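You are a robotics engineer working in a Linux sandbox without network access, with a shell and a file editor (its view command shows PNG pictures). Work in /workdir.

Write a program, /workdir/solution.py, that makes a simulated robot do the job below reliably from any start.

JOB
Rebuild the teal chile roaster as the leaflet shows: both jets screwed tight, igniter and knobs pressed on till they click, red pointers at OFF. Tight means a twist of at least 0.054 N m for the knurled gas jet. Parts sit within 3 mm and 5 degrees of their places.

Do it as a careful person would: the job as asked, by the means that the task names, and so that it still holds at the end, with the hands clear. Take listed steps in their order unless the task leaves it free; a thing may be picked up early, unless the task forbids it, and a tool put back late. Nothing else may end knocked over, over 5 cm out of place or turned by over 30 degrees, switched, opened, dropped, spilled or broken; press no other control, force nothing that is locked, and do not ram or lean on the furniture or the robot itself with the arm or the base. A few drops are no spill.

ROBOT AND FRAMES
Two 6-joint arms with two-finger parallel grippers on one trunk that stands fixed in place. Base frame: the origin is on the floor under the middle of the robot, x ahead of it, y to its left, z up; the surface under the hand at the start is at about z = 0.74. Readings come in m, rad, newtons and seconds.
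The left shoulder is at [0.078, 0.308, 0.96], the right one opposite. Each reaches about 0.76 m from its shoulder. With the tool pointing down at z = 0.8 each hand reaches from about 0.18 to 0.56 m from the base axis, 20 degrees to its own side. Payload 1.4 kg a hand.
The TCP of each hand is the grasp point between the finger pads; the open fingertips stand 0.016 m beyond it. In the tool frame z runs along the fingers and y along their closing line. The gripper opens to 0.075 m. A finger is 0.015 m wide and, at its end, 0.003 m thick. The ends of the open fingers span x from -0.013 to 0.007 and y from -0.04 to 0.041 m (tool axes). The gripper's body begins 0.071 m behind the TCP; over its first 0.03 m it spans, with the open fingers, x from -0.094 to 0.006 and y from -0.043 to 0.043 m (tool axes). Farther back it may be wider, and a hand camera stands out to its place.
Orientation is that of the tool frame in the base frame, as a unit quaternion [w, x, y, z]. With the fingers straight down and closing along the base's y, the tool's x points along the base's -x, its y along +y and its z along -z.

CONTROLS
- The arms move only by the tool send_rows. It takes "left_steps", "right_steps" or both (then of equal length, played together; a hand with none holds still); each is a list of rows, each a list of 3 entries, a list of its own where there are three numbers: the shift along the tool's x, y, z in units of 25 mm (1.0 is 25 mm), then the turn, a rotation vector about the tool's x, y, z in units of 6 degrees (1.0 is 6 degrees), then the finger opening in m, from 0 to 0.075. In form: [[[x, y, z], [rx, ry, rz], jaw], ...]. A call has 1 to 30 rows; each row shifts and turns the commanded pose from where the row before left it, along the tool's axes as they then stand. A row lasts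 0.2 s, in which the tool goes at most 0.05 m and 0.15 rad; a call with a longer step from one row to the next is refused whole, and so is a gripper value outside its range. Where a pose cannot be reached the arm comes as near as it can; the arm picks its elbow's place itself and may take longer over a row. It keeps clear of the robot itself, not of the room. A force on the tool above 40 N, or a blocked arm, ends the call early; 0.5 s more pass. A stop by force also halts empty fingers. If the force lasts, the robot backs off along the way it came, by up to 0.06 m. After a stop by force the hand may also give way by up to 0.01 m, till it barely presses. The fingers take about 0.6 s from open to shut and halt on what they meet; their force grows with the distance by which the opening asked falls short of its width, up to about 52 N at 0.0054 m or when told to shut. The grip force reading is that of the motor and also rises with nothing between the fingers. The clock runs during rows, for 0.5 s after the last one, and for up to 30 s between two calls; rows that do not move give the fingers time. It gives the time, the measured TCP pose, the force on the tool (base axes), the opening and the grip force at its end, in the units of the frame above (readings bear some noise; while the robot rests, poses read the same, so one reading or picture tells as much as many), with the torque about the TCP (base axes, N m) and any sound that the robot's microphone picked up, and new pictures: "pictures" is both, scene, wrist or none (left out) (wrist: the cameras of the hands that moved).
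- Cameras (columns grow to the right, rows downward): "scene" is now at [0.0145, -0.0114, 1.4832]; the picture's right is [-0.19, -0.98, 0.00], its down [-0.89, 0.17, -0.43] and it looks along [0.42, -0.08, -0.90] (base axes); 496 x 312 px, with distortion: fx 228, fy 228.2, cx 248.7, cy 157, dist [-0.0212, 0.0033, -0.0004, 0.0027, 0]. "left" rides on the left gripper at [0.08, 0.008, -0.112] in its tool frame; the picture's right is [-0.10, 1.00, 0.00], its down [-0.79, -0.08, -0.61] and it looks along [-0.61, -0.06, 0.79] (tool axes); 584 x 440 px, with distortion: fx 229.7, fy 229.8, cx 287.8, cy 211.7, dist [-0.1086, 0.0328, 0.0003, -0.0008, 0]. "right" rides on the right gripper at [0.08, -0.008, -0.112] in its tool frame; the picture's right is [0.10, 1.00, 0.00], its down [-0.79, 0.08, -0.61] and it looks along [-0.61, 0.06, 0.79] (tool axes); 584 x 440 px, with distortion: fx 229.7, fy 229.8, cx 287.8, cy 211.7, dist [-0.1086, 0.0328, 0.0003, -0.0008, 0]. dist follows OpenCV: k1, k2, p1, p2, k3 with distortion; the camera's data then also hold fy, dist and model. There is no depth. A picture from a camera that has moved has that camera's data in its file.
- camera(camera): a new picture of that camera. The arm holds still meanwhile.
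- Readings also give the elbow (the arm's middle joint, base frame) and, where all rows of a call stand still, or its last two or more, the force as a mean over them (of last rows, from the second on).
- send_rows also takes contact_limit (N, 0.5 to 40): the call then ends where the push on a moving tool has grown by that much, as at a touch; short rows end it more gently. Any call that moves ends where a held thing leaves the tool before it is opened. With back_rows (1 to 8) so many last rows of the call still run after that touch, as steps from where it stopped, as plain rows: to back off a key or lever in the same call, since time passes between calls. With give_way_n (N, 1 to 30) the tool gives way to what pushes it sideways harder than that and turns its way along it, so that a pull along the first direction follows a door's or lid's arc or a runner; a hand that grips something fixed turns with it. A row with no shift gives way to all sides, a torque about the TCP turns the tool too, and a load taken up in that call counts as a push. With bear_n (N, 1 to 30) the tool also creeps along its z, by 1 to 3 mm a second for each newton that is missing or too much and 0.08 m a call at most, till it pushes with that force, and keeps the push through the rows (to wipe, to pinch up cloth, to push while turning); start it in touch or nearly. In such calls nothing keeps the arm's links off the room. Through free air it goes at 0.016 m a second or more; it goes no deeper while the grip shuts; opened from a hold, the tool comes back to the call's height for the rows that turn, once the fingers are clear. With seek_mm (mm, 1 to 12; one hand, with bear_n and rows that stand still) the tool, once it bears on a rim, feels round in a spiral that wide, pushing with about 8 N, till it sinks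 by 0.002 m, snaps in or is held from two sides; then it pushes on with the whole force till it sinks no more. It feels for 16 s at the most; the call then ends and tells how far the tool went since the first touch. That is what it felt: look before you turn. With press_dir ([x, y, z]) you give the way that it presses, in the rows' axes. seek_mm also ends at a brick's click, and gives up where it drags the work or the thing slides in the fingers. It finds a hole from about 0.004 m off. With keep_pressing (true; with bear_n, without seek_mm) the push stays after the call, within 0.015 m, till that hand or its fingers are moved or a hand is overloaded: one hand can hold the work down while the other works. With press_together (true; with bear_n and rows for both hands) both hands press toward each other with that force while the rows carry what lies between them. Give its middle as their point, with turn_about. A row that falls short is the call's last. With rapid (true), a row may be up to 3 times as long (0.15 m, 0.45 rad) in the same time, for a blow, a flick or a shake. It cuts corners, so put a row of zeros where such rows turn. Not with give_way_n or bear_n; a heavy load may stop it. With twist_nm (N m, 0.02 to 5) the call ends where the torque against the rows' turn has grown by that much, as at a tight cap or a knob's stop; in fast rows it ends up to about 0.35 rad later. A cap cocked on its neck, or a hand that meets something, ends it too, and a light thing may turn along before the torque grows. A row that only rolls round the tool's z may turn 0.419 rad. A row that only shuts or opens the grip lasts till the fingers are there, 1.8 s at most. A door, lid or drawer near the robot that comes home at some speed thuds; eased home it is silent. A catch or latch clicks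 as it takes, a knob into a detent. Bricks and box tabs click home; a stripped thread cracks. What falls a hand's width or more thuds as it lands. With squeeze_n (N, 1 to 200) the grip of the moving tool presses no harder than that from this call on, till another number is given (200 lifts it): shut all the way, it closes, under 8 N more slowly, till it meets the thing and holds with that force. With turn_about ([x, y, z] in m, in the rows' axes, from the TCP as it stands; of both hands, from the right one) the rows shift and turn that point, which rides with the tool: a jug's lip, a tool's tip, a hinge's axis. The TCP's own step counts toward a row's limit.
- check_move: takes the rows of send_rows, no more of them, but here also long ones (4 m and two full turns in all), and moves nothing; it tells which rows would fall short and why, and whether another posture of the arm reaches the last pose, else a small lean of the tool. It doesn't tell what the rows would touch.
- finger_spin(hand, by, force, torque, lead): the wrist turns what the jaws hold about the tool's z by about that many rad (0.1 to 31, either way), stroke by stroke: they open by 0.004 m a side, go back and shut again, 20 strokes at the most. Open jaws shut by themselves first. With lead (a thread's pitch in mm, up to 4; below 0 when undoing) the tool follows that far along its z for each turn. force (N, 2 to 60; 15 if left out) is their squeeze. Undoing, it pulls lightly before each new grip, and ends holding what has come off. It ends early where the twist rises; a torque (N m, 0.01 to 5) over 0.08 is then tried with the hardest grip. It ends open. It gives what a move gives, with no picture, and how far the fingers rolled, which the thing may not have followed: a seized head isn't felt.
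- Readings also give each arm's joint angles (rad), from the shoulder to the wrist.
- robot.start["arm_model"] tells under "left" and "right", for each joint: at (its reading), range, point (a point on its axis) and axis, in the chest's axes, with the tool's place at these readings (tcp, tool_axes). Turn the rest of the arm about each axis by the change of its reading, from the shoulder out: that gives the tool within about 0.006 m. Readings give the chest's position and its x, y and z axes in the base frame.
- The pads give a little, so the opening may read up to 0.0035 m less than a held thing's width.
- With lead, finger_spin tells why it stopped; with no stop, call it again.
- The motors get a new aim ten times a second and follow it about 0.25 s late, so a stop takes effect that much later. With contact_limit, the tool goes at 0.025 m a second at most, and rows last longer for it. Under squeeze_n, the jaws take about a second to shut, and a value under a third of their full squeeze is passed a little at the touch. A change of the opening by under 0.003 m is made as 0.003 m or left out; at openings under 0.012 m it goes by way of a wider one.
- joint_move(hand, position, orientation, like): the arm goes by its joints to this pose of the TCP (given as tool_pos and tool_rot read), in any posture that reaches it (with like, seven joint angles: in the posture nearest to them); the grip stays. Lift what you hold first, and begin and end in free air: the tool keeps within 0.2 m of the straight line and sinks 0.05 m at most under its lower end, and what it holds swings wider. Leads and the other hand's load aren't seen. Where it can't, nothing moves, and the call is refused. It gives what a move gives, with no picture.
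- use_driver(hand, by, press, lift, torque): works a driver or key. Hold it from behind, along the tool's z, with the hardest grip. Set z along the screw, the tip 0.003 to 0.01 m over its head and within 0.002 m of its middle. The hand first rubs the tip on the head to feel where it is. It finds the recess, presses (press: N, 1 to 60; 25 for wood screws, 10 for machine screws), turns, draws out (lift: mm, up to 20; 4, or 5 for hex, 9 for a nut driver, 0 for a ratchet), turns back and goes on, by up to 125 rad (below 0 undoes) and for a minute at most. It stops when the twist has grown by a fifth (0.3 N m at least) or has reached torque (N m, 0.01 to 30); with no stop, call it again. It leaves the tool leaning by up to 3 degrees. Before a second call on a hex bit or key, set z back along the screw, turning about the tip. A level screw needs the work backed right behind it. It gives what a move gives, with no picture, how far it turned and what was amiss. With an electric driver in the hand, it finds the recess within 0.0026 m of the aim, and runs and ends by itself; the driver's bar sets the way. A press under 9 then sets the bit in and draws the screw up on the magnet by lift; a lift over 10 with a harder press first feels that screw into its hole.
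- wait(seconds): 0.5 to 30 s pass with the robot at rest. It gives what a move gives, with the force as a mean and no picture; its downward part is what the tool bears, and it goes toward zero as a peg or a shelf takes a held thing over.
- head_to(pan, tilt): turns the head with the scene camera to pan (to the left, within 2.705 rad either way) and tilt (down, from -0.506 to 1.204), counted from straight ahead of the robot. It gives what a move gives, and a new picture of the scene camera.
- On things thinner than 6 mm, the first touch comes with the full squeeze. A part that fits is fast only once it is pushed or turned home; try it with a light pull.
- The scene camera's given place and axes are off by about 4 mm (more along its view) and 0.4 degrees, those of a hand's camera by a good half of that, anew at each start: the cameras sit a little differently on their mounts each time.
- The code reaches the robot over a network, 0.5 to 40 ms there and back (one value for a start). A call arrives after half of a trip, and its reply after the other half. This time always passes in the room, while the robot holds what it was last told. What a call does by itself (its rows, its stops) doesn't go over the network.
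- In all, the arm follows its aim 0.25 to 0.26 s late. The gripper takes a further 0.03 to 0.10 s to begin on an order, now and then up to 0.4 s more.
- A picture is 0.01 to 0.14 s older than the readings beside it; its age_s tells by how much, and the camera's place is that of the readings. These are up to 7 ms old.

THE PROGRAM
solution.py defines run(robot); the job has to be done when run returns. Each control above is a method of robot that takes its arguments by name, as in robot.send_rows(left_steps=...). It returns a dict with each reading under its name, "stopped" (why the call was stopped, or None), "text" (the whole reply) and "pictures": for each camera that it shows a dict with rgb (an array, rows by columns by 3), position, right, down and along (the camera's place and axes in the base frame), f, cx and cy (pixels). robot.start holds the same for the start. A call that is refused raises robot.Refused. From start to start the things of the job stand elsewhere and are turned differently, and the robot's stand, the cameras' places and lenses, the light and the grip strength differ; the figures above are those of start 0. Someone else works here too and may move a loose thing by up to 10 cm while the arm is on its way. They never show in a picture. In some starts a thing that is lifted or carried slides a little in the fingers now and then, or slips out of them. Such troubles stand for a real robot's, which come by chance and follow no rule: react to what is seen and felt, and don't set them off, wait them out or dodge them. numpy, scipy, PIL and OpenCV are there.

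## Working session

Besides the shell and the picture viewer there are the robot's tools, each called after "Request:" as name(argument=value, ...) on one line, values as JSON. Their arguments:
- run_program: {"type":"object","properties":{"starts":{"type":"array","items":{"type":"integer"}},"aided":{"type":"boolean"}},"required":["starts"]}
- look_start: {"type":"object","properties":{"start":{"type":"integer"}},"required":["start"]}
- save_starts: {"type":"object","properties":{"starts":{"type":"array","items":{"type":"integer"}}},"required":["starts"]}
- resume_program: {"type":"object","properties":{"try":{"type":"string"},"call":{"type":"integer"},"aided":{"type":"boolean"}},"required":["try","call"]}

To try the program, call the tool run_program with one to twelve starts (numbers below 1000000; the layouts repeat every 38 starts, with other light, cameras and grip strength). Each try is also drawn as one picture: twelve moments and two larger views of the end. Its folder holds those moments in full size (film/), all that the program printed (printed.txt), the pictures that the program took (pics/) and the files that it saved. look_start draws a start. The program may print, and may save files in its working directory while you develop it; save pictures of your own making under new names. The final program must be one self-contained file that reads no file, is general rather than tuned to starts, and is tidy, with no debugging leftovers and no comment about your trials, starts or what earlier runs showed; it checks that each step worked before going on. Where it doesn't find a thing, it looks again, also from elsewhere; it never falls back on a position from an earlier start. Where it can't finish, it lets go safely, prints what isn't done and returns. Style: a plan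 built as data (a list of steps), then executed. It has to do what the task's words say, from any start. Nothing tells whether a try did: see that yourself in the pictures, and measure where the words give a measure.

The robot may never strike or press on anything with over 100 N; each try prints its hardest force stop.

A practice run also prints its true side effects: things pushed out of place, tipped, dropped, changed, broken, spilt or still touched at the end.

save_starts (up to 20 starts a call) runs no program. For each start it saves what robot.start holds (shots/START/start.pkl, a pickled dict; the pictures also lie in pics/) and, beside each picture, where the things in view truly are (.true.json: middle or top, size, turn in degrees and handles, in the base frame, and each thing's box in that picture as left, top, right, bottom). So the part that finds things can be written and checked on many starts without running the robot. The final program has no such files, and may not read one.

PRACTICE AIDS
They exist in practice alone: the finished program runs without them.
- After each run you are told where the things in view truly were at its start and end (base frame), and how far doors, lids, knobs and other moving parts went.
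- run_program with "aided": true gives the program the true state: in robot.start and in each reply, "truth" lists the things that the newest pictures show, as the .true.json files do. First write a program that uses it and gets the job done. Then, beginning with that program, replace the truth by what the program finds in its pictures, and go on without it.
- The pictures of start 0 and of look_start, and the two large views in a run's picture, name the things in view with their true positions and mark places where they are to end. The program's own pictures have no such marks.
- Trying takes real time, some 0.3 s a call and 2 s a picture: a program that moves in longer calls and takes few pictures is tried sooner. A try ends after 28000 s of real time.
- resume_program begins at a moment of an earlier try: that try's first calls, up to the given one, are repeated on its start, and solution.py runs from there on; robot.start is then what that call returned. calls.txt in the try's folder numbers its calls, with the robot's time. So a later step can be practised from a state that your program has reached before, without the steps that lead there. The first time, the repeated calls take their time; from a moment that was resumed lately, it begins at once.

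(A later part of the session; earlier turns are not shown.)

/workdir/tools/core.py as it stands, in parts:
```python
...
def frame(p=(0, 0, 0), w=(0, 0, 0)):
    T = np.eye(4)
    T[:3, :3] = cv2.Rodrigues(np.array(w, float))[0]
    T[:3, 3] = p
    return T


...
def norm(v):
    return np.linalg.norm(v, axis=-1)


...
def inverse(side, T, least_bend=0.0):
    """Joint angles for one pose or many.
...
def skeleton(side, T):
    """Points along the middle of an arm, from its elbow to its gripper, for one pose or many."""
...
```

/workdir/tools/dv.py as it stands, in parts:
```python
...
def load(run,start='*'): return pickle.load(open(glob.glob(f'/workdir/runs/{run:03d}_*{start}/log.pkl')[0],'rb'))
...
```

```bash
cd /workdir; python tools/lg.py 46 22 0 | tail -8 | cut -c1-900; grep -n "other arm" runs/046_*/log.txt | cut -c1-260 | head -20; cat tools/raw.py
```

```text
#695 t1255 left pan support: R36 via l.72 d-0.6 L5 #740OOR l.93 #743<USED joint_move it found no way there; nothing moved> #744OOR #745<USED joint_move it found no way there; nothing moved> #746OOR #747<USED joint_move it found no way there; nothing moved> #748OOR #749<USED joint_move it found no way there; nothing moved> #750OOR #751<USED joint_move it found no way there; nothing moved> #752OOR #753<USED joint_move it found no way there; nothing moved> d24.5 #754OOR #755<USED joint_move it found no way there; nothing moved> #756OOR #757<USED joint_move it found no way there; nothing moved> #758OOR #759<USED joint_move it found no way there; nothing moved> #760OOR #761<USED joint_move it found no way there; nothing moved> #762OOR #763<USED joint_move it found no way there; nothing moved> #764OOR #765<USED joint_move it found no way there; nothing moved> #766OOR #767<USED joint_move it fo
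#899 t1514 right pan support: R4 l.83 d0.2 i.95 i.90 [0.4 -0.8 -1.8] 1.00 0.03 T[-0.9 -0.1 -0.5] 0
#936 t1593 left pan support: R7 l.93 d16.7 d0.9 i.64 i.82 [1.4 0.9 1. ] 3.05 1.35 T[1.2 -1.1 -0.5] 0
#974 t1667 right pan support: R2 l.89 d0.8 i.90 i.90 [0.7 -0.2 -1.4] 0.74 -0.25 T[0.1 0.9 -0.5] 0
#1004 t1724 the left knob: L4 l.69 d1.6 i.80 i.85 [0.2 0.4 0.4] 0.83 -0.91 T[2.1 -0.5 0. ] 0 PRESS 24N
#1053 t1806 the right knob: L50 via l.65 d-0.7 L13 l.88 d2.7 i.80 i.86 [-0.8 0.5 2.2] 1.61 -0.11 T[1.4 1. 0. ] 0 PRESS 20N
#1122 t1931 on the supports: R14 l.26 l.48 !!#1141[the roasting screen has turned in the fingers] l.11 #1147OOR l.23 l.22 l.79 !!#1158[the roasting screen has turned in the fingers] l.32 l.54 !!#1167[the roasting screen has turned in the fingers] l.25 l.51 l.36 l.47 d0.0 R38 !!#1197[the roasting screen is not where it was] R14 l.52 l.79 l.56 l.67 d0.0 i.59 i.59 [0.8 -3.7 0.2] 0.70 0.58 WRONG-False[0.7 -3.5 -0.5] 0 !!#1248[the roasting screen does not sit right] R0 l.56 !!#1258[the roasting screen has turned in the fingers] !!#1258[GIVEN UP Trouble('the roasting screen has turned in the finger]
#1258 t2225 stand_back: l.71 !!#1261[the roasting screen has turned in the fingers] l.38 l.71 !!#1270[the roasting screen has turned in the fingers] l.18 l.21 l.17 l.32 !!#1287[the roaster is not where it was] !!#1289[no view of the place can be reached] !!#1291[no view of the place can be reached] !!#1293[no view of the place can be reached] !!#1293[STUCK Trouble('no view of the place can be reached')] END t2311 real 2246 cpu 191
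runs/046_start10/log.txt:662:#886 t1768    ** send_rows left hand out of reach, approached as far as the arm can: row 26 (row 26: the arm would meet the other arm; short by 0.005 m and 0.017 rad)
runs/046_start10/log.txt:713:#966 t1924    ** send_rows left hand out of reach, approached as far as the arm can: row 13 (row 13: the arm would meet the other arm; short by 0.014 m and 0.035 rad)
runs/046_start12/log.txt:518:#838 t1564    ** send_rows stopped in row 25 (left hand): the arm was blocked (arm near the other arm); the commanded pose is now the measured one
runs/046_start12/log.txt:519:#838 t1564 TROUBLE the right arm stopped: stopped in row 25 (left hand): the arm was blocked (arm near the other arm); the commanded pose is now the measured one
runs/046_start19/log.txt:442:#684 t1211    ** send_rows left hand out of reach, approached as far as the arm can: row 14 (row 14: the arm would meet the other arm; short by 0.02 m and 0.087 rad)
runs/046_start22/log.txt:523:#740 t1345    ** send_rows right hand out of reach, approached as far as the arm can: row 3 (row 3: the arm would meet the other arm; short by 0.018 m and 0.017 rad)
runs/046_start22/log.txt:525:#742 t1346    ** send_rows left hand out of reach, approached as far as the arm can: row 3 (row 3: the arm would meet the other arm; short by 0.009 m and 0.017 rad)
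runs/046_start22/log.txt:527:#744 t1348    ** send_rows left hand out of reach, approached as far as the arm can: row 2 (row 2: the arm would meet the other arm; short by 0.004 m and 0.017 rad)
runs/046_start22/log.txt:529:#746 t1348    ** send_rows left hand out of reach, approached as far as the arm can: row 2 (row 2: the arm would meet the other arm; short by 0.006 m and 0.017 rad)
runs/046_start22/log.txt:531:#748 t1349    ** send_rows left hand out of reach, approached as far as the arm can: row 2 (row 2: the arm would meet the other arm; short by 0.004 m and 0.017 rad)
runs/046_start22/log.txt:534:#750 t1350    ** send_rows left hand out of reach, approached as far as the arm can: row 2 (row 2: the arm would meet the other arm; short by 0.005 m and 0.017 rad)
runs/046_start22/log.txt:536:#752 t1351    ** send_rows left hand out of reach, approached as far as the arm can: row 1 (row 1: the arm would meet the other arm; short by 0.004 m and 0.0 rad)
runs/046_start22/log.txt:539:#754 t1352    ** send_rows left hand out of reach, approached as far as the arm can: row 2 (row 2: the arm would meet the other arm; short by 0.006 m and 0.035 rad)
runs/046_start22/log.txt:541:#756 t1353    ** send_rows left hand out of reach, approached as far as the arm can: row 2 (row 2: the arm would meet the other arm; short by 0.005 m and 0.017 rad)
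runs/046_start22/log.txt:543:#758 t1354    ** send_rows left hand out of reach, approached as far as the arm can: row 2 (row 2: the arm would meet the other arm; short by 0.006 m and 0.017 rad)
runs/046_start22/log.txt:545:#760 t1355    ** send_rows left hand out of reach, approached as far as the arm can: row 2 (row 2: the arm would meet the other arm; short by 0.006 m and 0.017 rad)
runs/046_start22/log.txt:547:#762 t1356    ** send_rows left hand out of reach, approached as far as the arm can: row 2 (row 2: the arm would meet the other arm; short by 0.007 m and 0.017 rad)
runs/046_start22/log.txt:550:#764 t1357    ** send_rows left hand out of reach, approached as far as the arm can: row 2 (row 2: the arm would meet the other arm; short by 0.006 m and 0.017 rad)
runs/046_start22/log.txt:552:#766 t1358    ** send_rows left hand out of reach, approached as far as the arm can: row 1 (row 1: the arm would meet the other arm; short by 0.005 m and 0.0 rad)
runs/046_start22/log.txt:555:#768 t1358    ** send_rows left hand out of reach, approached as far as the arm can: row 2 (row 2: the arm would meet the other arm; short by 0.006 m and 0.017 rad)
import sys; sys.path.insert(0,'/workdir/tools')
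from dr import *
def raw(run,start,a,b,side='right'):
    L=pickle.load(open(f'/workdir/runs/{run:03d}_start{start}/log.pkl','rb'))
    for i in range(a-1,b):
        name,k,r=L[i]
        if side+'_tool_pos' not in r: print(i+1,name); continue
        w,x,y,z=r[side+'_tool_rot']; T=frame(1000*np.array(r[side+'_tool_pos'])); T[:3,:3]=Rotation.from_quat([x,y,z,w]).as_matrix()
        print(i+1,name[:6],'t%.1f'%r['time_s'],T[:3,3],'z',np.round(T[:2,2]*57.3,1),'F',r[side+'_wrist_force'],'M',r[side+'_torque'],'w%.1f'%(1000*r[side+'_width']),k or '',r.get('stopped') or '')
if __name__=='__main__': raw(*map(int,sys.argv[1:5]),*sys.argv[5:])
```

```bash
cd /workdir; cat > /tmp/a.py <<'EOF'
import sys; sys.path.insert(0,'/workdir/tools')
from dr import *
def pose(r,side):
    w,x,y,z=r[side+'_tool_rot']; T=frame(1000*np.array(r[side+'_tool_pos'])); T[:3,:3]=Rotation.from_quat([x,y,z,w]).as_matrix(); return T
def gap(A,B):
    D=norm(skeleton('left',A)[:,None]-skeleton('right',B)); i,j=np.unravel_index(D.argmin(),D.shape); return '%.0f (L%d R%d)'%(D.min(),i,j)
for st,a,b in ((22,735,744),(12,835,842),(10,884,890),(10,964,969),(19,682,688)):
    L=pickle.load(open(f'/workdir/runs/046_start{st}/log.pkl','rb')); P={}
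    print('==',st)
    for i,(name,k,r) in enumerate(L[:b]):
        for s in('left','right'):
            if s+'_tool_pos' in r: P[s]=pose(r,s)
        if i+1>=a: print(i+1,name,'L',P['left'][:3,3],P['left'][:3,2]*10,inverse('left',P['left']),'R',P['right'][:3,3],P['right'][:3,2]*10,inverse('right',P['right']),gap(P['left'],P['right']))
EOF
python /tmp/a.py | sed 's/  */ /g; s/\[ /[/g'
```

```text
== 22
735 send_rows L [430.7 6.9 862.9] [0.5 0.4 -10. ] [-0.8 -0.8 0.9 1.4 0.1 1.7] R [235.6 -454.8 961.1] [1.7 -1.6 -9.7] [-0.7 -1.8 1.8 1.3 -0. -0.1] 435 (L1 R6)
736 camera L [430.7 6.9 862.9] [0.5 0.4 -10. ] [-0.8 -0.8 0.9 1.4 0.1 1.7] R [235.6 -454.8 961.1] [1.7 -1.6 -9.7] [-0.7 -1.8 1.8 1.3 -0. -0.1] 435 (L1 R6)
737 send_rows L [430.7 6.9 863. ] [0.5 0.4 -10. ] [-0.8 -0.8 0.9 1.4 0.1 1.7] R [433.9 -109.8 906.6] [0.6 8.6 -5. ] [0.1 -1. 1.5 0.8 1. 0.2] 153 (L11 R14)
738 send_rows L [430.7 6.9 863. ] [0.5 0.4 -10. ] [-0.8 -0.8 0.9 1.4 0.1 1.7] R [434. -109.9 906.4] [0.6 8.6 -5. ] [0.1 -1. 1.5 0.8 1. 0.2] 153 (L11 R14)
739 camera L [430.7 6.9 863. ] [0.5 0.4 -10. ] [-0.8 -0.8 0.9 1.4 0.1 1.7] R [434. -109.9 906.4] [0.6 8.6 -5. ] [0.1 -1. 1.5 0.8 1. 0.2] 153 (L11 R14)
740 send_rows L [430.7 6.9 863.1] [0.5 0.4 -10. ] [-0.8 -0.8 0.9 1.4 0.1 1.7] R [430.7 -113.6 950.8] [0.9 8.6 -5.1] [0.1 -1.1 1.4 0.9 1. 0.2] 154 (L5 R14)
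741 joint_move L [430.7 6.9 863.1] [0.5 0.4 -10. ] [-0.8 -0.8 0.9 1.4 0.1 1.7] R [430.7 -113.1 950.6] [0.8 8.6 -5. ] [0.1 -1.1 1.4 0.9 1. 0.2] 154 (L5 R14)
742 send_rows L [431. 7.1 863. ] [0.5 0.4 -10. ] [-0.8 -0.8 0.9 1.4 0.1 1.7] R [430.7 -113.1 950.7] [0.8 8.6 -5. ] [0.1 -1.1 1.4 0.9 1. 0.2] 154 (L5 R14)
743 send_rows L [431. 7.1 863. ] [0.5 0.4 -10. ] [-0.8 -0.8 0.9 1.4 0.1 1.7] R [430.7 -113.1 950.7] [0.8 8.6 -5. ] [0.1 -1.1 1.4 0.9 1. 0.2] 154 (L5 R14)
744 send_rows L [431. 7.1 863. ] [0.5 0.4 -10. ] [-0.8 -0.8 0.9 1.4 0.1 1.7] R [430.7 -113.1 950.7] [0.8 8.6 -5. ] [0.1 -1.1 1.4 0.9 1. 0.2] 154 (L5 R14)
== 12
835 send_rows L [428.9 0.9 871.1] [0.1 -0.1 -10. ] [-0.8 -0.8 0.9 1.4 0. 1.8] R [243.6 -458.1 959.6] [1.1 -1.7 -9.8] [-0.7 -1.7 1.8 1.3 -0.1 0. ] 437 (L1 R6)
836 send_rows L [429.1 2.6 866.6] [0.1 -0. -10. ] [-0.8 -0.8 0.9 1.4 0. 1.8] R [243.6 -458.1 959.6] [1.1 -1.7 -9.8] [-0.7 -1.7 1.8 1.3 -0.1 0. ] 439 (L1 R6)
837 camera L [429.1 2.6 866.6] [0.1 -0. -10. ] [-0.8 -0.8 0.9 1.4 0. 1.8] R [243.6 -458.1 959.6] [1.1 -1.7 -9.8] [-0.7 -1.7 1.8 1.3 -0.1 0. ] 439 (L1 R6)
838 send_rows L [428.5 2.3 865.7] [0.1 -0. -10. ] [-0.8 -0.8 0.9 1.4 0. 1.8] R [431.2 -158.1 958.7] [0.7 6.6 -7.5] [0.2 -1.3 1.5 1.2 0.7 -1.7] 151 (L2 R14)
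839 send_rows L [424.8 3.4 859.7] [-0. 0. -10.] [-0.8 -0.8 0.9 1.4 0. 1.8] R [431.2 -158.1 958.7] [0.7 6.6 -7.5] [0.2 -1.3 1.5 1.2 0.7 -1.7] 151 (L2 R14)
840 send_rows L [420.3 5.4 876.9] [-0.2 0.2 -10. ] [-0.8 -0.8 0.9 1.5 -0. 1.8] R [431.2 -158.1 958.6] [0.7 6.6 -7.5] [0.2 -1.3 1.5 1.2 0.7 -1.7] 153 (L5 R14)
841 send_rows L [420.4 5.1 877.2] [-0.2 0.2 -10. ] [-0.8 -0.8 0.9 1.5 0. 1.8] R [246.7 -454. 958.5] [1.4 -1.5 -9.8] [-0.7 -1.7 1.8 1.3 -0. 0. ] 433 (L1 R6)
842 send_rows L [424. 0.1 866.1] [0.1 -0. -10. ] [-0.8 -0.8 0.9 1.4 0. 1.8] R [246.3 -454.5 958.4] [1.4 -1.5 -9.8] [-0.7 -1.7 1.8 1.3 -0. 0. ] 434 (L1 R6)
== 10
884 send_rows L [250.7 456.2 960.8] [2. 1.5 -9.7] [0.7 -1.7 1.8 1.3 -0. 0. ] R [415.7 -61.3 883.2] [0.9 0.8 -9.9] [0.7 -1. 1.3 1.2 0. -1.6] 470 (L0 R9)
885 camera L [250.7 456.2 960.8] [2. 1.5 -9.7] [0.7 -1.7 1.8 1.3 -0. 0. ] R [415.7 -61.3 883.2] [0.9 0.8 -9.9] [0.7 -1. 1.3 1.2 0. -1.6] 470 (L0 R9)
886 send_rows L [433.4 68.4 985.4] [-0.2 -7.3 -6.9] [-0.4 -1.3 1.3 1.2 -0.8 1.7] R [415.8 -61.1 883.4] [0.9 0.8 -9.9] [0.7 -1. 1.3 1.2 0. -1.6] 138 (L14 R2)
887 joint_move L [433.6 69. 986.3] [-0.1 -7.3 -6.9] [-0.4 -1.3 1.3 1.2 -0.8 1.7] R [415.9 -61.2 883.4] [0.9 0.8 -9.9] [0.7 -1. 1.3 1.2 0. -1.6] 139 (L14 R2)
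888 send_rows L [433.6 68.9 986.2] [-0.1 -7.3 -6.9] [-0.4 -1.3 1.3 1.2 -0.8 1.7] R [415.9 -61.1 883.4] [0.9 0.8 -9.9] [0.7 -1. 1.3 1.2 0. -1.6] 138 (L14 R2)
889 camera L [433.6 68.9 986.2] [-0.1 -7.3 -6.9] [-0.4 -1.3 1.3 1.2 -0.8 1.7] R [415.9 -61.1 883.4] [0.9 0.8 -9.9] [0.7 -1. 1.3 1.2 0. -1.6] 138 (L14 R2)
890 send_rows L [246.2 459.2 960.9] [2. 1.5 -9.7] [0.7 -1.7 1.8 1.3 -0. 0. ] R [416. -61.1 883.5] [0.9 0.8 -9.9] [0.7 -1. 1.3 1.2 0. -1.6] 469 (L0 R9)
== 10
964 send_rows L [246.4 458.4 960.8] [2. 1.6 -9.7] [0.7 -1.7 1.8 1.3 -0. 0. ] R [276.3 -54.8 877.7] [0.9 0.9 -9.9] [0.8 -1.2 1.6 1.1 -0. 0.1] 423 (L0 R1)
965 camera L [246.4 458.4 960.8] [2. 1.6 -9.7] [0.7 -1.7 1.8 1.3 -0. 0. ] R [276.3 -54.8 877.7] [0.9 0.9 -9.9] [0.8 -1.2 1.6 1.1 -0. 0.1] 423 (L0 R1)
966 send_rows L [325.8 137.5 1022.5] [5.3 -0.4 -8.5] [-0.7 -1.7 1.6 1.2 0.3 -0.1] R [275.7 -54.7 878.1] [0.9 0.9 -9.9] [0.8 -1.2 1.6 1.1 -0. 0.1] 168 (L14 R10)
967 joint_move L [326.1 137.8 1022.6] [5.3 -0.4 -8.5] [-0.7 -1.7 1.6 1.2 0.3 -0.1] R [275.7 -54.7 878.1] [0.9 0.9 -9.9] [0.8 -1.2 1.6 1.1 -0. 0.1] 168 (L14 R10)
968 send_rows L [326.1 137.9 1022.6] [5.3 -0.4 -8.5] [-0.7 -1.7 1.6 1.2 0.3 -0.1] R [275.7 -54.7 878.1] [0.9 0.9 -9.9] [0.8 -1.2 1.6 1.1 -0. 0.1] 168 (L14 R10)
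969 camera L [326.1 137.9 1022.6] [5.3 -0.4 -8.5] [-0.7 -1.7 1.6 1.2 0.3 -0.1] R [275.7 -54.7 878.1] [0.9 0.9 -9.9] [0.8 -1.2 1.6 1.1 -0. 0.1] 168 (L14 R10)
== 19
682 send_rows L [254. 441.5 954.1] [0.8 1. -9.9] [0.6 -1.6 1.7 1.3 0. -0.1] R [289.9 -29. 869.1] [0.8 1.3 -9.9] [0.9 -1.2 1.5 1.1 0. -0.1] 413 (L0 R1)
683 camera L [254. 441.5 954.1] [0.8 1. -9.9] [0.6 -1.6 1.7 1.3 0. -0.1] R [289.9 -29. 869.1] [0.8 1.3 -9.9] [0.9 -1.2 1.5 1.1 0. -0.1] 413 (L0 R1)
684 send_rows L [323.2 196.6 1020. ] [3.3 3.9 -8.6] [-0.7 -1.4 1.3 1.6 0.5 -0.1] R [289.9 -29. 869. ] [0.8 1.3 -9.9] [0.9 -1.2 1.5 1.1 0. -0.1] 141 (L2 R1)
685 joint_move L [323.2 196.6 1020. ] [3.3 3.9 -8.6] [-0.7 -1.4 1.3 1.6 0.5 -0.1] R [289.9 -29. 869. ] [0.8 1.3 -9.9] [0.9 -1.2 1.5 1.1 0. -0.1] 141 (L2 R1)
686 send_rows L [323.2 196.6 1020. ] [3.3 3.9 -8.6] [-0.7 -1.4 1.3 1.6 0.5 -0.1] R [289.9 -29. 869. ] [0.8 1.3 -9.9] [0.9 -1.2 1.5 1.1 0. -0.1] 141 (L2 R1)
687 camera L [323.2 196.6 1020. ] [3.3 3.9 -8.6] [-0.7 -1.4 1.3 1.6 0.5 -0.1] R [289.9 -29. 869. ] [0.8 1.3 -9.9] [0.9 -1.2 1.5 1.1 0. -0.1] 141 (L2 R1)
688 send_rows L [254.1 443.1 955.4] [1.2 1.1 -9.9] [0.6 -1.7 1.8 1.3 0. -0.1] R [290. -29.1 869. ] [0.8 1.4 -9.9] [0.9 -1.2 1.5 1.1 0. -0.1] 413 (L0 R1)
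```

```bash
cd /workdir; wc -l src/*; ls tools; cat tools/build.py; cat tools/dr.py; cat tools/ed.py
```

```text
    4 src/05_dev.py
   89 src/10_geometry.py
   55 src/20_arm.py
  174 src/30_solids.py
  198 src/40_vision.py
   80 src/50_roaster.py
   72 src/51_hand.py
   87 src/52_models.py
  151 src/54_parts.py
   87 src/60_calibration.py
  190 src/70_arm.py
  328 src/80_bench.py
  114 src/82_route.py
  389 src/84_skills.py
   31 src/90_plan.py
   77 src/95_run.py
 2126 total
__pycache__
b32_1.pkl
b32_11.pkl
b32_12.pkl
b32_17.pkl
b32_4.pkl
b32_6.pkl
b32_7.pkl
b32_9.pkl
build.py
bundle.py
bundle2.py
core.py
d32.pkl
dev.py
dims.py
dr.py
drops.py
dv.py
ed.py
eng.py
err1.py
err2.py
ev.py
fake.py
fing.py
geo1.pkl
geo1.py
geo2.pkl
geo2.py
hier.py
hist.py
lg.py
mkset.py
mont.py
nv.py
pm.py
pr.sh
raw.py
set32.pkl
sw33_1.pkl
sw33_6.pkl
sweep.py
t_det.py
t_insp.py
t_load.py
t_over.py
t_plan.py
t_slide.py
t_watch.py
t_yaw.py
tv.py
vis.py
import glob,sys
src=''.join(open(f).read() for f in sorted(glob.glob('/workdir/src/*.py')))
open('/workdir/tools/core.py','w').write(src)
if 'final' in sys.argv: open('/workdir/solution.py','w').write(src.rstrip()+'\n')
print(src.count('\n'),'lines')
"""logging harness around core.run for practice runs"""
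import sys; sys.path.insert(0,'/workdir/tools')
from dv import *
import dv, core, traceback
LOG=[None]; BENCH=[None]; T0=time.time()
def say(*a):
    print(f'#{REC[0].n} t{REC[0].t:.0f}',*a,file=LOG[0],flush=True)
DEADLINE=[1e9]; CAP=[None]
class Overtime(Exception): pass
class Rec2(Rec):
    def __getattr__(s,name):
        if name.startswith('_'): raise AttributeError(name)
        if name=='Refused': return s._r.Refused
        def f(**k):
            if s.t>DEADLINE[0]: DEADLINE[0]=1e9; raise Overtime()
            try: r=getattr(s._r,name)(**k)
            except s._r.Refused as e: s.n+=1; say('REFUSED',name,str(e)[:300]); raise
            s.n+=1; s.log.append((name,{a:b for a,b in k.items() if 'steps' not in a},{a:b for a,b in r.items() if a not in('pictures','text')})); s.t=r.get('time_s',s.t)
            if r.get('truth') is not None and r.get('pictures'): s.truth=r['truth']
            extra=' | '.join(l for l in r['text'].split('\n') if l.strip() and not l.startswith(('left_','right_','chest','time_s','head pan','left joints','right joints','stops so far')))
            if extra and name not in('camera','head_to') or r.get('stopped'): say('   **',name,extra[:300])
            return r
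        return f
NAMES={getattr(core,v).name:k for k,v in KINDNAMES.items()}
def middle(kind): return np.r_[((kind.surface.min(0)+kind.surface.max(0))/2)[:2],HEIGHT[kind.name]/2]
def versus(kind,pose):
    c=carry(pose,middle(kind)); ts=[t for t in REC[0].truth if t['name']==NAMES[kind.name]]
    if not ts: return ''
    t=min(ts,key=lambda t:norm(1000*np.array(t['centre'])-c)); p=1000*np.array(t['centre'])
    out='| err %s'%(c-p)
    R=[x for x in REC[0].truth if x['name']=='chile roaster']
    if R:
        R=true_roaster(R); l=carry(inv(R),p)
        if abs(l[0]+32)<150 and abs(l[1])<130: out+=' rel %s true %s'%(carry(inv(BENCH[0].roaster),c)-l,l-(0,0,middle(kind)[2]))
    out+=' tilt %.0f'%t['tilt']
    if kind.symmetry!=ROUND: out+=' dyaw %.1f'%wrap(yaw_of(pose)-yaw_of(part_pose(t)),180)
    return out
def show(x):
    return fmt(x) if isinstance(x,np.ndarray) and x.shape==(4,4) else fmtw(x) if isinstance(x,np.ndarray) and x.shape==(6,) else '%.2f'%x if isinstance(x,float) else x
PICS={}
def keep(tag,shot,pose):
    rec=REC[0]
    if id(shot.rgb) not in PICS: PICS[id(shot.rgb)]=(shot.rgb,cv2.imencode('.jpg',shot.rgb,[cv2.IMWRITE_JPEG_QUALITY,97,cv2.IMWRITE_JPEG_SAMPLING_FACTOR,cv2.IMWRITE_JPEG_SAMPLING_FACTOR_444])[1])
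    rec.notes.append(dict(tag=tag,n=rec.n,jpg=PICS[id(shot.rgb)][1],pic=dict(f=shot.focal[0],fy=shot.focal[1],cx=shot.centre[0],cy=shot.centre[1],dist=shot.dist),cam=shot.pose.copy(),
        bodies=[(shape_name(s),p) for s,p in shot.bodies],pose=pose,truth=rec.truth,roaster=BENCH[0].roaster,width=[a.width for a in BENCH[0].arms]))
    for k in list(PICS)[:-3]: del PICS[k]
def shape_name(s):
    if s is CAMERA_BODY: return 'camera'
    for m in (*KINDS,*LANDMARKS):
        if m.shape is s: return m.name
    return next(w for w in range(-5,82) if hand_shape(w) is s)
def named(n): return CAMERA_BODY if n=='camera' else hand_shape(n) if isinstance(n,int) else next(m for m in (*KINDS,*LANDMARKS) if m.name==n).shape
def reshot(n): return Shot(dict(n['pic'],rgb=cv2.imdecode(n['jpg'],1)),n['cam'],[(named(s),p) for s,p in n['bodies']])
def _note(tag,*a):
    if len(a)>=3 and isinstance(a[2],Fit):
        shot,model,fit=a[:3]
        if fit.pose is None: return say(tag,'none')
        if tag.startswith('sight') and (fit.count<60 or (model is not ROASTER and fit.score<0.42)): return
        if tag.startswith('stock') and fit.score<0.3: return
        extra=versus(model,fit.pose) if isinstance(model,Kind) else ''
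        R=[x for x in REC[0].truth if x['name']=='chile roaster']
        if model is ROASTER and R: extra='| err '+fmtw(twist(BENCH[0].roaster,true_roaster(R)))
        say(tag,*([] if tag.startswith('sight') else [fmt(fit.pose)]),'s%.2f n%d'%(fit.score,fit.count),*map(show,a[3:]),extra); keep(tag,shot,fit.pose)
    elif tag in('poised','lowered'):
        b,arm,station,x=a; say(tag,fmtw(twist(inv(b.roaster)@arm.pose@arm.held,station)),show(x),'w%.1f'%arm.width,'bend %.2f'%arm.q[2])
    else: say(tag,*map(show,a))
core.note=_note
_Bench=core.Bench
def go(robot,body=None,state=None):
    LOG[0]=open('log.txt','w')
    class B(_Bench):
        def __new__(cls,r):
            if state:
                b=pickle.load(open(glob.glob('/workdir/runs/'+state)[0],'rb')); b.robot._r=robot; REC[0]=b.robot
            else: b=_Bench(r)
            BENCH[0]=b; return b
    REC[0]=Rec2(robot); core.Bench=B
    persist=core.persist
    def logged(bench,work,*a):
        say('=====',work.__name__,*[s.name for s in a],'real %.0f cpu %.0f'%(time.time()-T0,time.process_time())); DEADLINE[0]=REC[0].t+CAP[0] if CAP[0] else 1e9; return persist(bench,work,*a)
    core.persist=logged
    try:
        if body: body(B(REC[0]))
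        else: core.run(REC[0])
    except Exception: traceback.print_exc(); traceback.print_exc(file=LOG[0])
    finally:
        say('end real %.0f cpu %.0f'%(time.time()-T0,time.process_time())); pickle.dump(REC[0].notes,open('notes.pkl','wb')); pickle.dump(REC[0].log[1:],open('log.pkl','wb'))
HEIGHT={'gas jet':16,'igniter':32,'burner body':43,'large flame ring':14,'large flame cover':12,'small flame ring':14,'small flame cover':14,'pan support':77,'gas knob':28,'roasting screen':36}
def truly(step):
    k=step.kind; m=middle(k).copy(); m[2]=HEIGHT[k.name]/2; R=[x for x in REC[0].truth if x['name']=='chile roaster']
    ts=[t for t in REC[0].truth if t['name']==NAMES[k.name]]
    if not R or not ts: return None
    offs=[(carry(inv(true_roaster(R)),1000*np.array(t['centre']))-carry(step.seat,m),t['tilt']) for t in ts]
    return min(offs,key=lambda o:norm(o[0]))
_confirm=core.confirm
OVERRULE=[False]
def confirm2(bench,arm,step,part):
    try: _confirm(bench,arm,step,part); ok=True
    except Trouble as e: ok=False; err=e
    t=truly(step)
    if t is not None:
        good=norm(t[0][:2])<4 and abs(t[0][2])<2.5 and t[1]<5
        say('verdict',ok,good,t[0],t[1])
        if good and not ok and OVERRULE[0]:
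            if part in bench.loose: bench.loose.remove(part)
            bench.fitted.append(step); return
    if not ok: raise err
core.confirm=confirm2
def steps(ks):
    def body(b):
        for work in (get_bearings,bring_roaster,Bench.survey_parts): core.persist(b,work)
        for k in ks:
            try:
                core.persist(b,seat_part,PLAN[k])
                if PLAN[k].fasten: core.persist(b,PLAN[k].fasten,PLAN[k])
            except (Trouble,Overtime) as e:
                say('TROUBLE GIVEN UP',repr(e))
                if isinstance(e,Overtime): core.recover(b,e)
                try: core.persist(b,stand_back)
                except (Trouble,Overtime) as e: say('TROUBLE STUCK',repr(e)); return
                if 2<k<8 or k<2:
                    pass
        core.persist(b,stand_back)
    return body
import glob
def sub(a,b,count=1):
    hits=[(f,open(f).read()) for f in sorted(glob.glob('/workdir/src/*.py'))]
    hits=[(f,s) for f,s in hits if a in s]
    n=sum(s.count(a) for f,s in hits)
    assert n==count,(n,a)
    for f,s in hits: open(f,'w').write(s.replace(a,b))
```

```bash
cd /workdir; cat src/0*.py src/10_geometry.py src/20_arm.py src/30_solids.py
```

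```text
def note(*a, **k):
    pass


import itertools
from contextlib import suppress
from dataclasses import dataclass
from functools import cache, cached_property

import cv2
import numpy as np
from scipy.linalg import block_diag
from scipy.spatial import ConvexHull
from scipy.spatial.transform import Rotation


class Trouble(Exception):
    """A step did not work out."""


class Unseen(Trouble):
    """A thing is out of view."""


class Blocked(Trouble):
    """An arm does not get where it is sent."""


# ---------------------------------------------------------------- geometry
# Lengths are in mm, poses are 4 x 4 matrices, and a twist is a shift and a
# rotation vector in base axes, taken about the pose's own origin.

def frame(p=(0, 0, 0), w=(0, 0, 0)):
    T = np.eye(4)
    T[:3, :3] = cv2.Rodrigues(np.array(w, float))[0]
    T[:3, 3] = p
    return T


def at(x, y, z, yaw=0.0):
    return frame((x, y, z), (0, 0, np.radians(yaw)))


def inv(T):
    return np.linalg.inv(T)


def carry(T, points):
    """Points as one pose, or each of many, carries them."""
    if T.ndim > 2:
        return points @ T[..., :3, :3].swapaxes(-1, -2) + T[..., None, :3, 3]
    return np.asarray(points, float) @ T[:3, :3].T + T[:3, 3]


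def twist(A, B):
    """The twist that takes pose B to pose A."""
    turn = Rotation.from_matrix(A[:3, :3] @ B[:3, :3].T).as_rotvec()
    return np.r_[A[:3, 3] - B[:3, 3], turn]


def nudge(T, d):
    out = frame(w=d[3:]) @ T
    out[..., :3, 3] = T[..., :3, 3] + d[:3]
    return out


def raised(T, height):
    return at(0, 0, height) @ T


def yaw_of(T):
    return np.degrees(np.arctan2(T[1, 0] - T[0, 1], T[0, 0] + T[1, 1]))


def tilt_of(T):
    return np.degrees(np.arccos(np.clip(abs(T[..., 2, 2]), 0, 1)))


def wrap(angle, period=360.0):
    return (angle + period / 2) % period - period / 2


def norm(v):
    return np.linalg.norm(v, axis=-1)


def hand_pose(p, yaw=0.0, lean=0.0, side=0.0):
    """Fingers down at p, turned by yaw, their tips leaning ahead and to the left."""
    down = np.diag([-1.0, 1, -1, 1])
    return (at(*p, yaw) @ frame(w=(np.radians(side), 0, 0))
            @ frame(w=(0, -np.radians(lean), 0)) @ down)


# -------------------------------------------------------------- kinematics

SHOULDER = {"left": np.array([60.0, 300, 960]), "right": np.array([60.0, -300, 960])}
LINKS = (0.0, 20.0, 264.0, 252.2, 73.9, 0.0)    # along x, before each joint
AXES = np.eye(3)[[2, 1, 1, 1, 2, 0]]
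FLANGE = frame((166.4, 0, -44), (0, np.pi / 2, 0))
LOW = np.array([-2.0, -3.0, 0.25, -1.29, -1.5, -2.05])
HIGH = np.array([2.0, 0.45, 2.7, 1.77, 1.5, 2.05])
STIFFNESS = np.array([80e3, 80e3, 80e3, 10e3, 10e3, 10e3])    # N mm / rad


def forward(side, q):
    """Tool pose and Jacobian at the joint angles q."""
    T = frame(SHOULDER[side])
    points, axes = [], []
    for link, axis, angle in zip(LINKS, AXES, q):
        T = T @ frame((link, 0, 0), axis * angle)
        points.append(T[:3, 3])
        axes.append(T[:3, :3] @ axis)
    T = T @ FLANGE
    return T, np.vstack([np.cross(axes, T[:3, 3] - points).T, np.transpose(axes)])


def inverse(side, T, least_bend=0.0):
    """Joint angles for one pose or many.

    A pose that would stretch the elbow beyond least_bend is drawn in toward
    the shoulder at the same height."""
    x, z = T[..., :3, 0], T[..., :3, 2]
    w = T[..., :3, 3] - FLANGE[0, 3] * z + FLANGE[2, 3] * x - SHOULDER[side]
    swing = np.arctan2(w[..., 1], w[..., 0])
    out = np.stack([np.cos(swing), np.sin(swing), 0 * swing], -1)
    down = np.arctan2(-z[..., 2], (z * out).sum(-1))
    aside = np.arcsin(np.clip(np.cross(out, z)[..., 2], -1, 1))
    k = np.sin(down)[..., None] * out + np.cos(down)[..., None] * [0, 0, 1]
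    roll = np.arctan2((x * np.cross(k, z)).sum(-1), -(x * k).sum(-1))
    a, b = LINKS[2:4]
    r = norm(w[..., :2]) - LINKS[1] - LINKS[4] * np.cos(down)
    h = w[..., 2] + LINKS[4] * np.sin(down)
    r = np.minimum(r, np.sqrt(np.maximum(a * a + b * b + 2 * a * b * np.cos(least_bend) - h * h, 1)))
    bend = np.arccos(np.clip((r * r + h * h - a * a - b * b) / (2 * a * b), -1, 1))
    lift = -np.arctan2(h, r) - np.arctan2(b * np.sin(bend), a + b * np.cos(bend))
    return np.stack([swing, lift, bend, down - lift - bend, aside, roll], -1)


def skeleton(side, T):
    """Points along the middle of an arm, from its elbow to its gripper, for one pose or many."""
    q = inverse(side, T)
    swing, slopes = q[..., :1], np.cumsum(q[..., 1:4], -1)
    out, drop = (np.cumsum(LINKS[2:5] * share(slopes), -1) for share in (np.cos, np.sin))
    joints = np.stack([(LINKS[1] + out) * np.cos(swing), (LINKS[1] + out) * np.sin(swing), -drop], -1)
    joints = np.concatenate([SHOULDER[side] + joints, carry(T, np.array([(-35, 0, -55)]))], -2)
    return np.concatenate(np.linspace(joints[..., :-1, :], joints[..., 1:, :], 5), -2)


# ------------------------------------------------------------------ solids
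# A shape is a list of tubes and convex hulls, and a body is a shape and its pose.
# Each solid gives its edges as rows of (point, tangent), points on its surface
# and in its core, its footprint, and the distance at which rays enter it.

def segment(a, b, step):
    a, b = np.array(a, float), np.array(b, float)
    count = max(1, round(norm(b - a) / step))
    share = (np.arange(count)[:, None] + 0.5) / count
    return np.hstack([a + share * (b - a), np.tile((b - a) / norm(b - a), (count, 1))])


def circle(centre, radius, step):
    count = max(8, round(2 * np.pi * radius / step))
    a = (np.arange(count) + 0.5) * 2 * np.pi / count
    c, s, zero = np.cos(a), np.sin(a), 0 * a
    return np.hstack([centre + radius * np.c_[c, s, zero], np.c_[-s, c, zero]])


def outline(corners, step):
    return np.vstack([segment(a, b, step) for a, b in zip(corners, np.roll(corners, -1, 0))])


def carry_edges(T, edges):
    return np.hstack([carry(T, edges[:, :3]), edges[:, 3:6] @ T[:3, :3].T, edges[:, 6:]])


def shadow(points):
    return points[ConvexHull(points[:, :2]).vertices]


class Tube:
    def __init__(self, colour, outer, z0, z1, inner=0.0, pose=np.eye(4)):
        self.colour, self.outer, self.inner = colour, outer, inner
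        self.z0, self.z1, self.pose, self.back = z0, z1, pose, inv(pose)

    def rims(self, step):
        return [circle((0, 0, z), r, step) for r in (self.outer, self.inner) if r
                for z in (self.z0, self.z1)]

    def points(self, step):
        return carry(self.pose, np.vstack(self.rims(step))[:, :3])

    def core(self):
        radius = (self.outer + self.inner) / 2
        heights = np.interp([0.25, 0.5, 0.75], (0, 1), (self.z0, self.z1))
        return carry(self.pose, np.vstack([circle((0, 0, z), radius, 10) for z in heights])[:, :3])

    def footprint(self, pose):
        """The outline from above, and that of the hole if there is one."""
        rims = [carry(pose @ self.pose, rim[:, :3]) for rim in self.rims(3)]
        return [shadow(np.vstack(rims[:2]))] + rims[3:]

    def edges(self, eye, step):
        eye = carry(self.back, eye)
        edges = self.rims(step)
        if norm(eye[:2]) > self.outer:
            half = np.arccos(self.outer / norm(eye[:2]))
            for a in np.arctan2(eye[1], eye[0]) + np.array([half, -half]):
                x, y = self.outer * np.cos(a), self.outer * np.sin(a)
                edges.append(segment((x, y, self.z0), (x, y, self.z1), step))
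        return carry_edges(self.pose, np.vstack(edges))

    def entry(self, eye, rays):
        o, d = carry(self.back, eye), rays @ self.back[:3, :3].T + 1e-9
        a, b = (d[:, :2] ** 2).sum(1), d[:, :2] @ o[:2]

        def within(radius):
            half = np.sqrt(np.maximum(b * b - a * (o[:2] @ o[:2] - radius ** 2), 0))
            return (-b - half) / a, (-b + half) / a

        t0, t1 = (self.z0 - o[2]) / d[:, 2], (self.z1 - o[2]) / d[:, 2]
        enter, leave = within(self.outer)
        enter = np.maximum(enter, np.minimum(t0, t1))
        leave = np.minimum(leave, np.maximum(t0, t1))
        bore_in, bore_out = within(self.inner)
        enter = np.where((enter > bore_in) & (enter < bore_out), bore_out, enter)
        return np.where((enter < leave) & (enter > 0), enter, np.inf)


class Hull:
    def __init__(self, colour, corners):
        self.colour = colour
        hull = ConvexHull(corners)
        self.planes = np.unique(hull.equations.round(6), axis=0)
        self.creases = [hull.points[np.delete(face, k)]
                        for i, face in enumerate(hull.simplices)
                        for k, j in enumerate(hull.neighbors[i])
                        if i < j and hull.equations[i, :3] @ hull.equations[j, :3] < 0.999]
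        self.corners = hull.points[hull.vertices]

    def points(self, step):
        lines = [segment(a, b, step)[:, :3] for a, b in itertools.combinations(self.corners, 2)
                 if (self.planes @ np.r_[(a + b) / 2, 1]).max() > -0.01]
        points = np.vstack([self.corners, *lines])
        _, kept = np.unique((points / step).round(), axis=0, return_index=True)
        return np.vstack([self.corners, points[kept]])

    def core(self):
        middle = self.corners.mean(0)
        points = self.points(np.ptp(self.corners, axis=0).max() / 4) - middle
        return np.vstack([middle + 0.4 * points[::2], middle + 0.85 * points])

    def footprint(self, pose):
        return [shadow(carry(pose, self.corners))]

    def edges(self, eye, step):
        return np.vstack([segment(a, b, step) for a, b in self.creases])

    def entry(self, eye, rays):
        rate = rays @ self.planes[:, :3].T + 1e-12
        t = -(self.planes[:, :3] @ eye + self.planes[:, 3]) / rate
        enter = np.where(rate < 0, t, -np.inf).max(1)
        leave = np.where(rate > 0, t, np.inf).min(1)
        return np.where((enter < leave) & (enter > 0), enter, np.inf)


def box(colour, xs, ys, zs, pose=np.eye(4)):
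    return Hull(colour, carry(pose, list(itertools.product(xs, ys, zs))))


def points_on(shape, step):
    return np.vstack([solid.points(step) for solid in shape])


def cast(bodies, eye, rays):
    """Distance and colour of what each ray meets first among these bodies."""
    depth, colour = np.full(len(rays), np.inf), np.full(len(rays), NOTHING)
    for shape, pose in bodies:
        origin, local = carry(inv(pose), eye), rays @ pose[:3, :3]
        for solid in shape:
            t = solid.entry(origin, local)
            colour[t < depth] = solid.colour
            depth = np.minimum(depth, t)
    return depth, colour


def paint(image, outlines, value, corner, step=1.0):
    """Fill a footprint in an image whose rows run along x and columns along y."""
    cells = [((points[:, :2] - corner) / step * 16)[:, ::-1].round().astype(np.int32)
             for points in outlines]
    return cv2.fillPoly(image, cells, value, shift=4)


TABLE = 740.0


class Relief:
    """The height of everything known, on a grid of one mm."""

    CORNER, SIZE = np.array([0, -800]), np.array([1000, 1600])

    def __init__(self, bodies):
        self.maps = {0: np.full(self.SIZE, TABLE, np.float32)}
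        layers = [(carry(pose, solid.points(30))[:, 2].max(), solid.footprint(pose))
                  for shape, pose in bodies for solid in shape]
        for top, outlines in sorted(layers, key=lambda layer: layer[0]):
            paint(self.maps[0], outlines, max(TABLE, top), self.CORNER)

    def height(self, points, margin=0):
        """The greatest height within a margin around each point."""
        if margin not in self.maps:
            kernel = cv2.getStructuringElement(cv2.MORPH_ELLIPSE if margin < 10 else cv2.MORPH_RECT,
                                               (2 * margin + 1,) * 2)
            self.maps[margin] = cv2.dilate(self.maps[0], kernel)
        cells = np.clip(points[..., :2] - self.CORNER + 0.5, 0, self.SIZE - 1).astype(int)
        return self.maps[margin][cells[..., 0], cells[..., 1]]

    def clearance(self, poses, points, margin):
        """By how much the points stay above everything, at one pose or at each of many."""
        points = carry(poses, points)
        return (points[..., 2] - self.height(points, margin)).min(-1)
```

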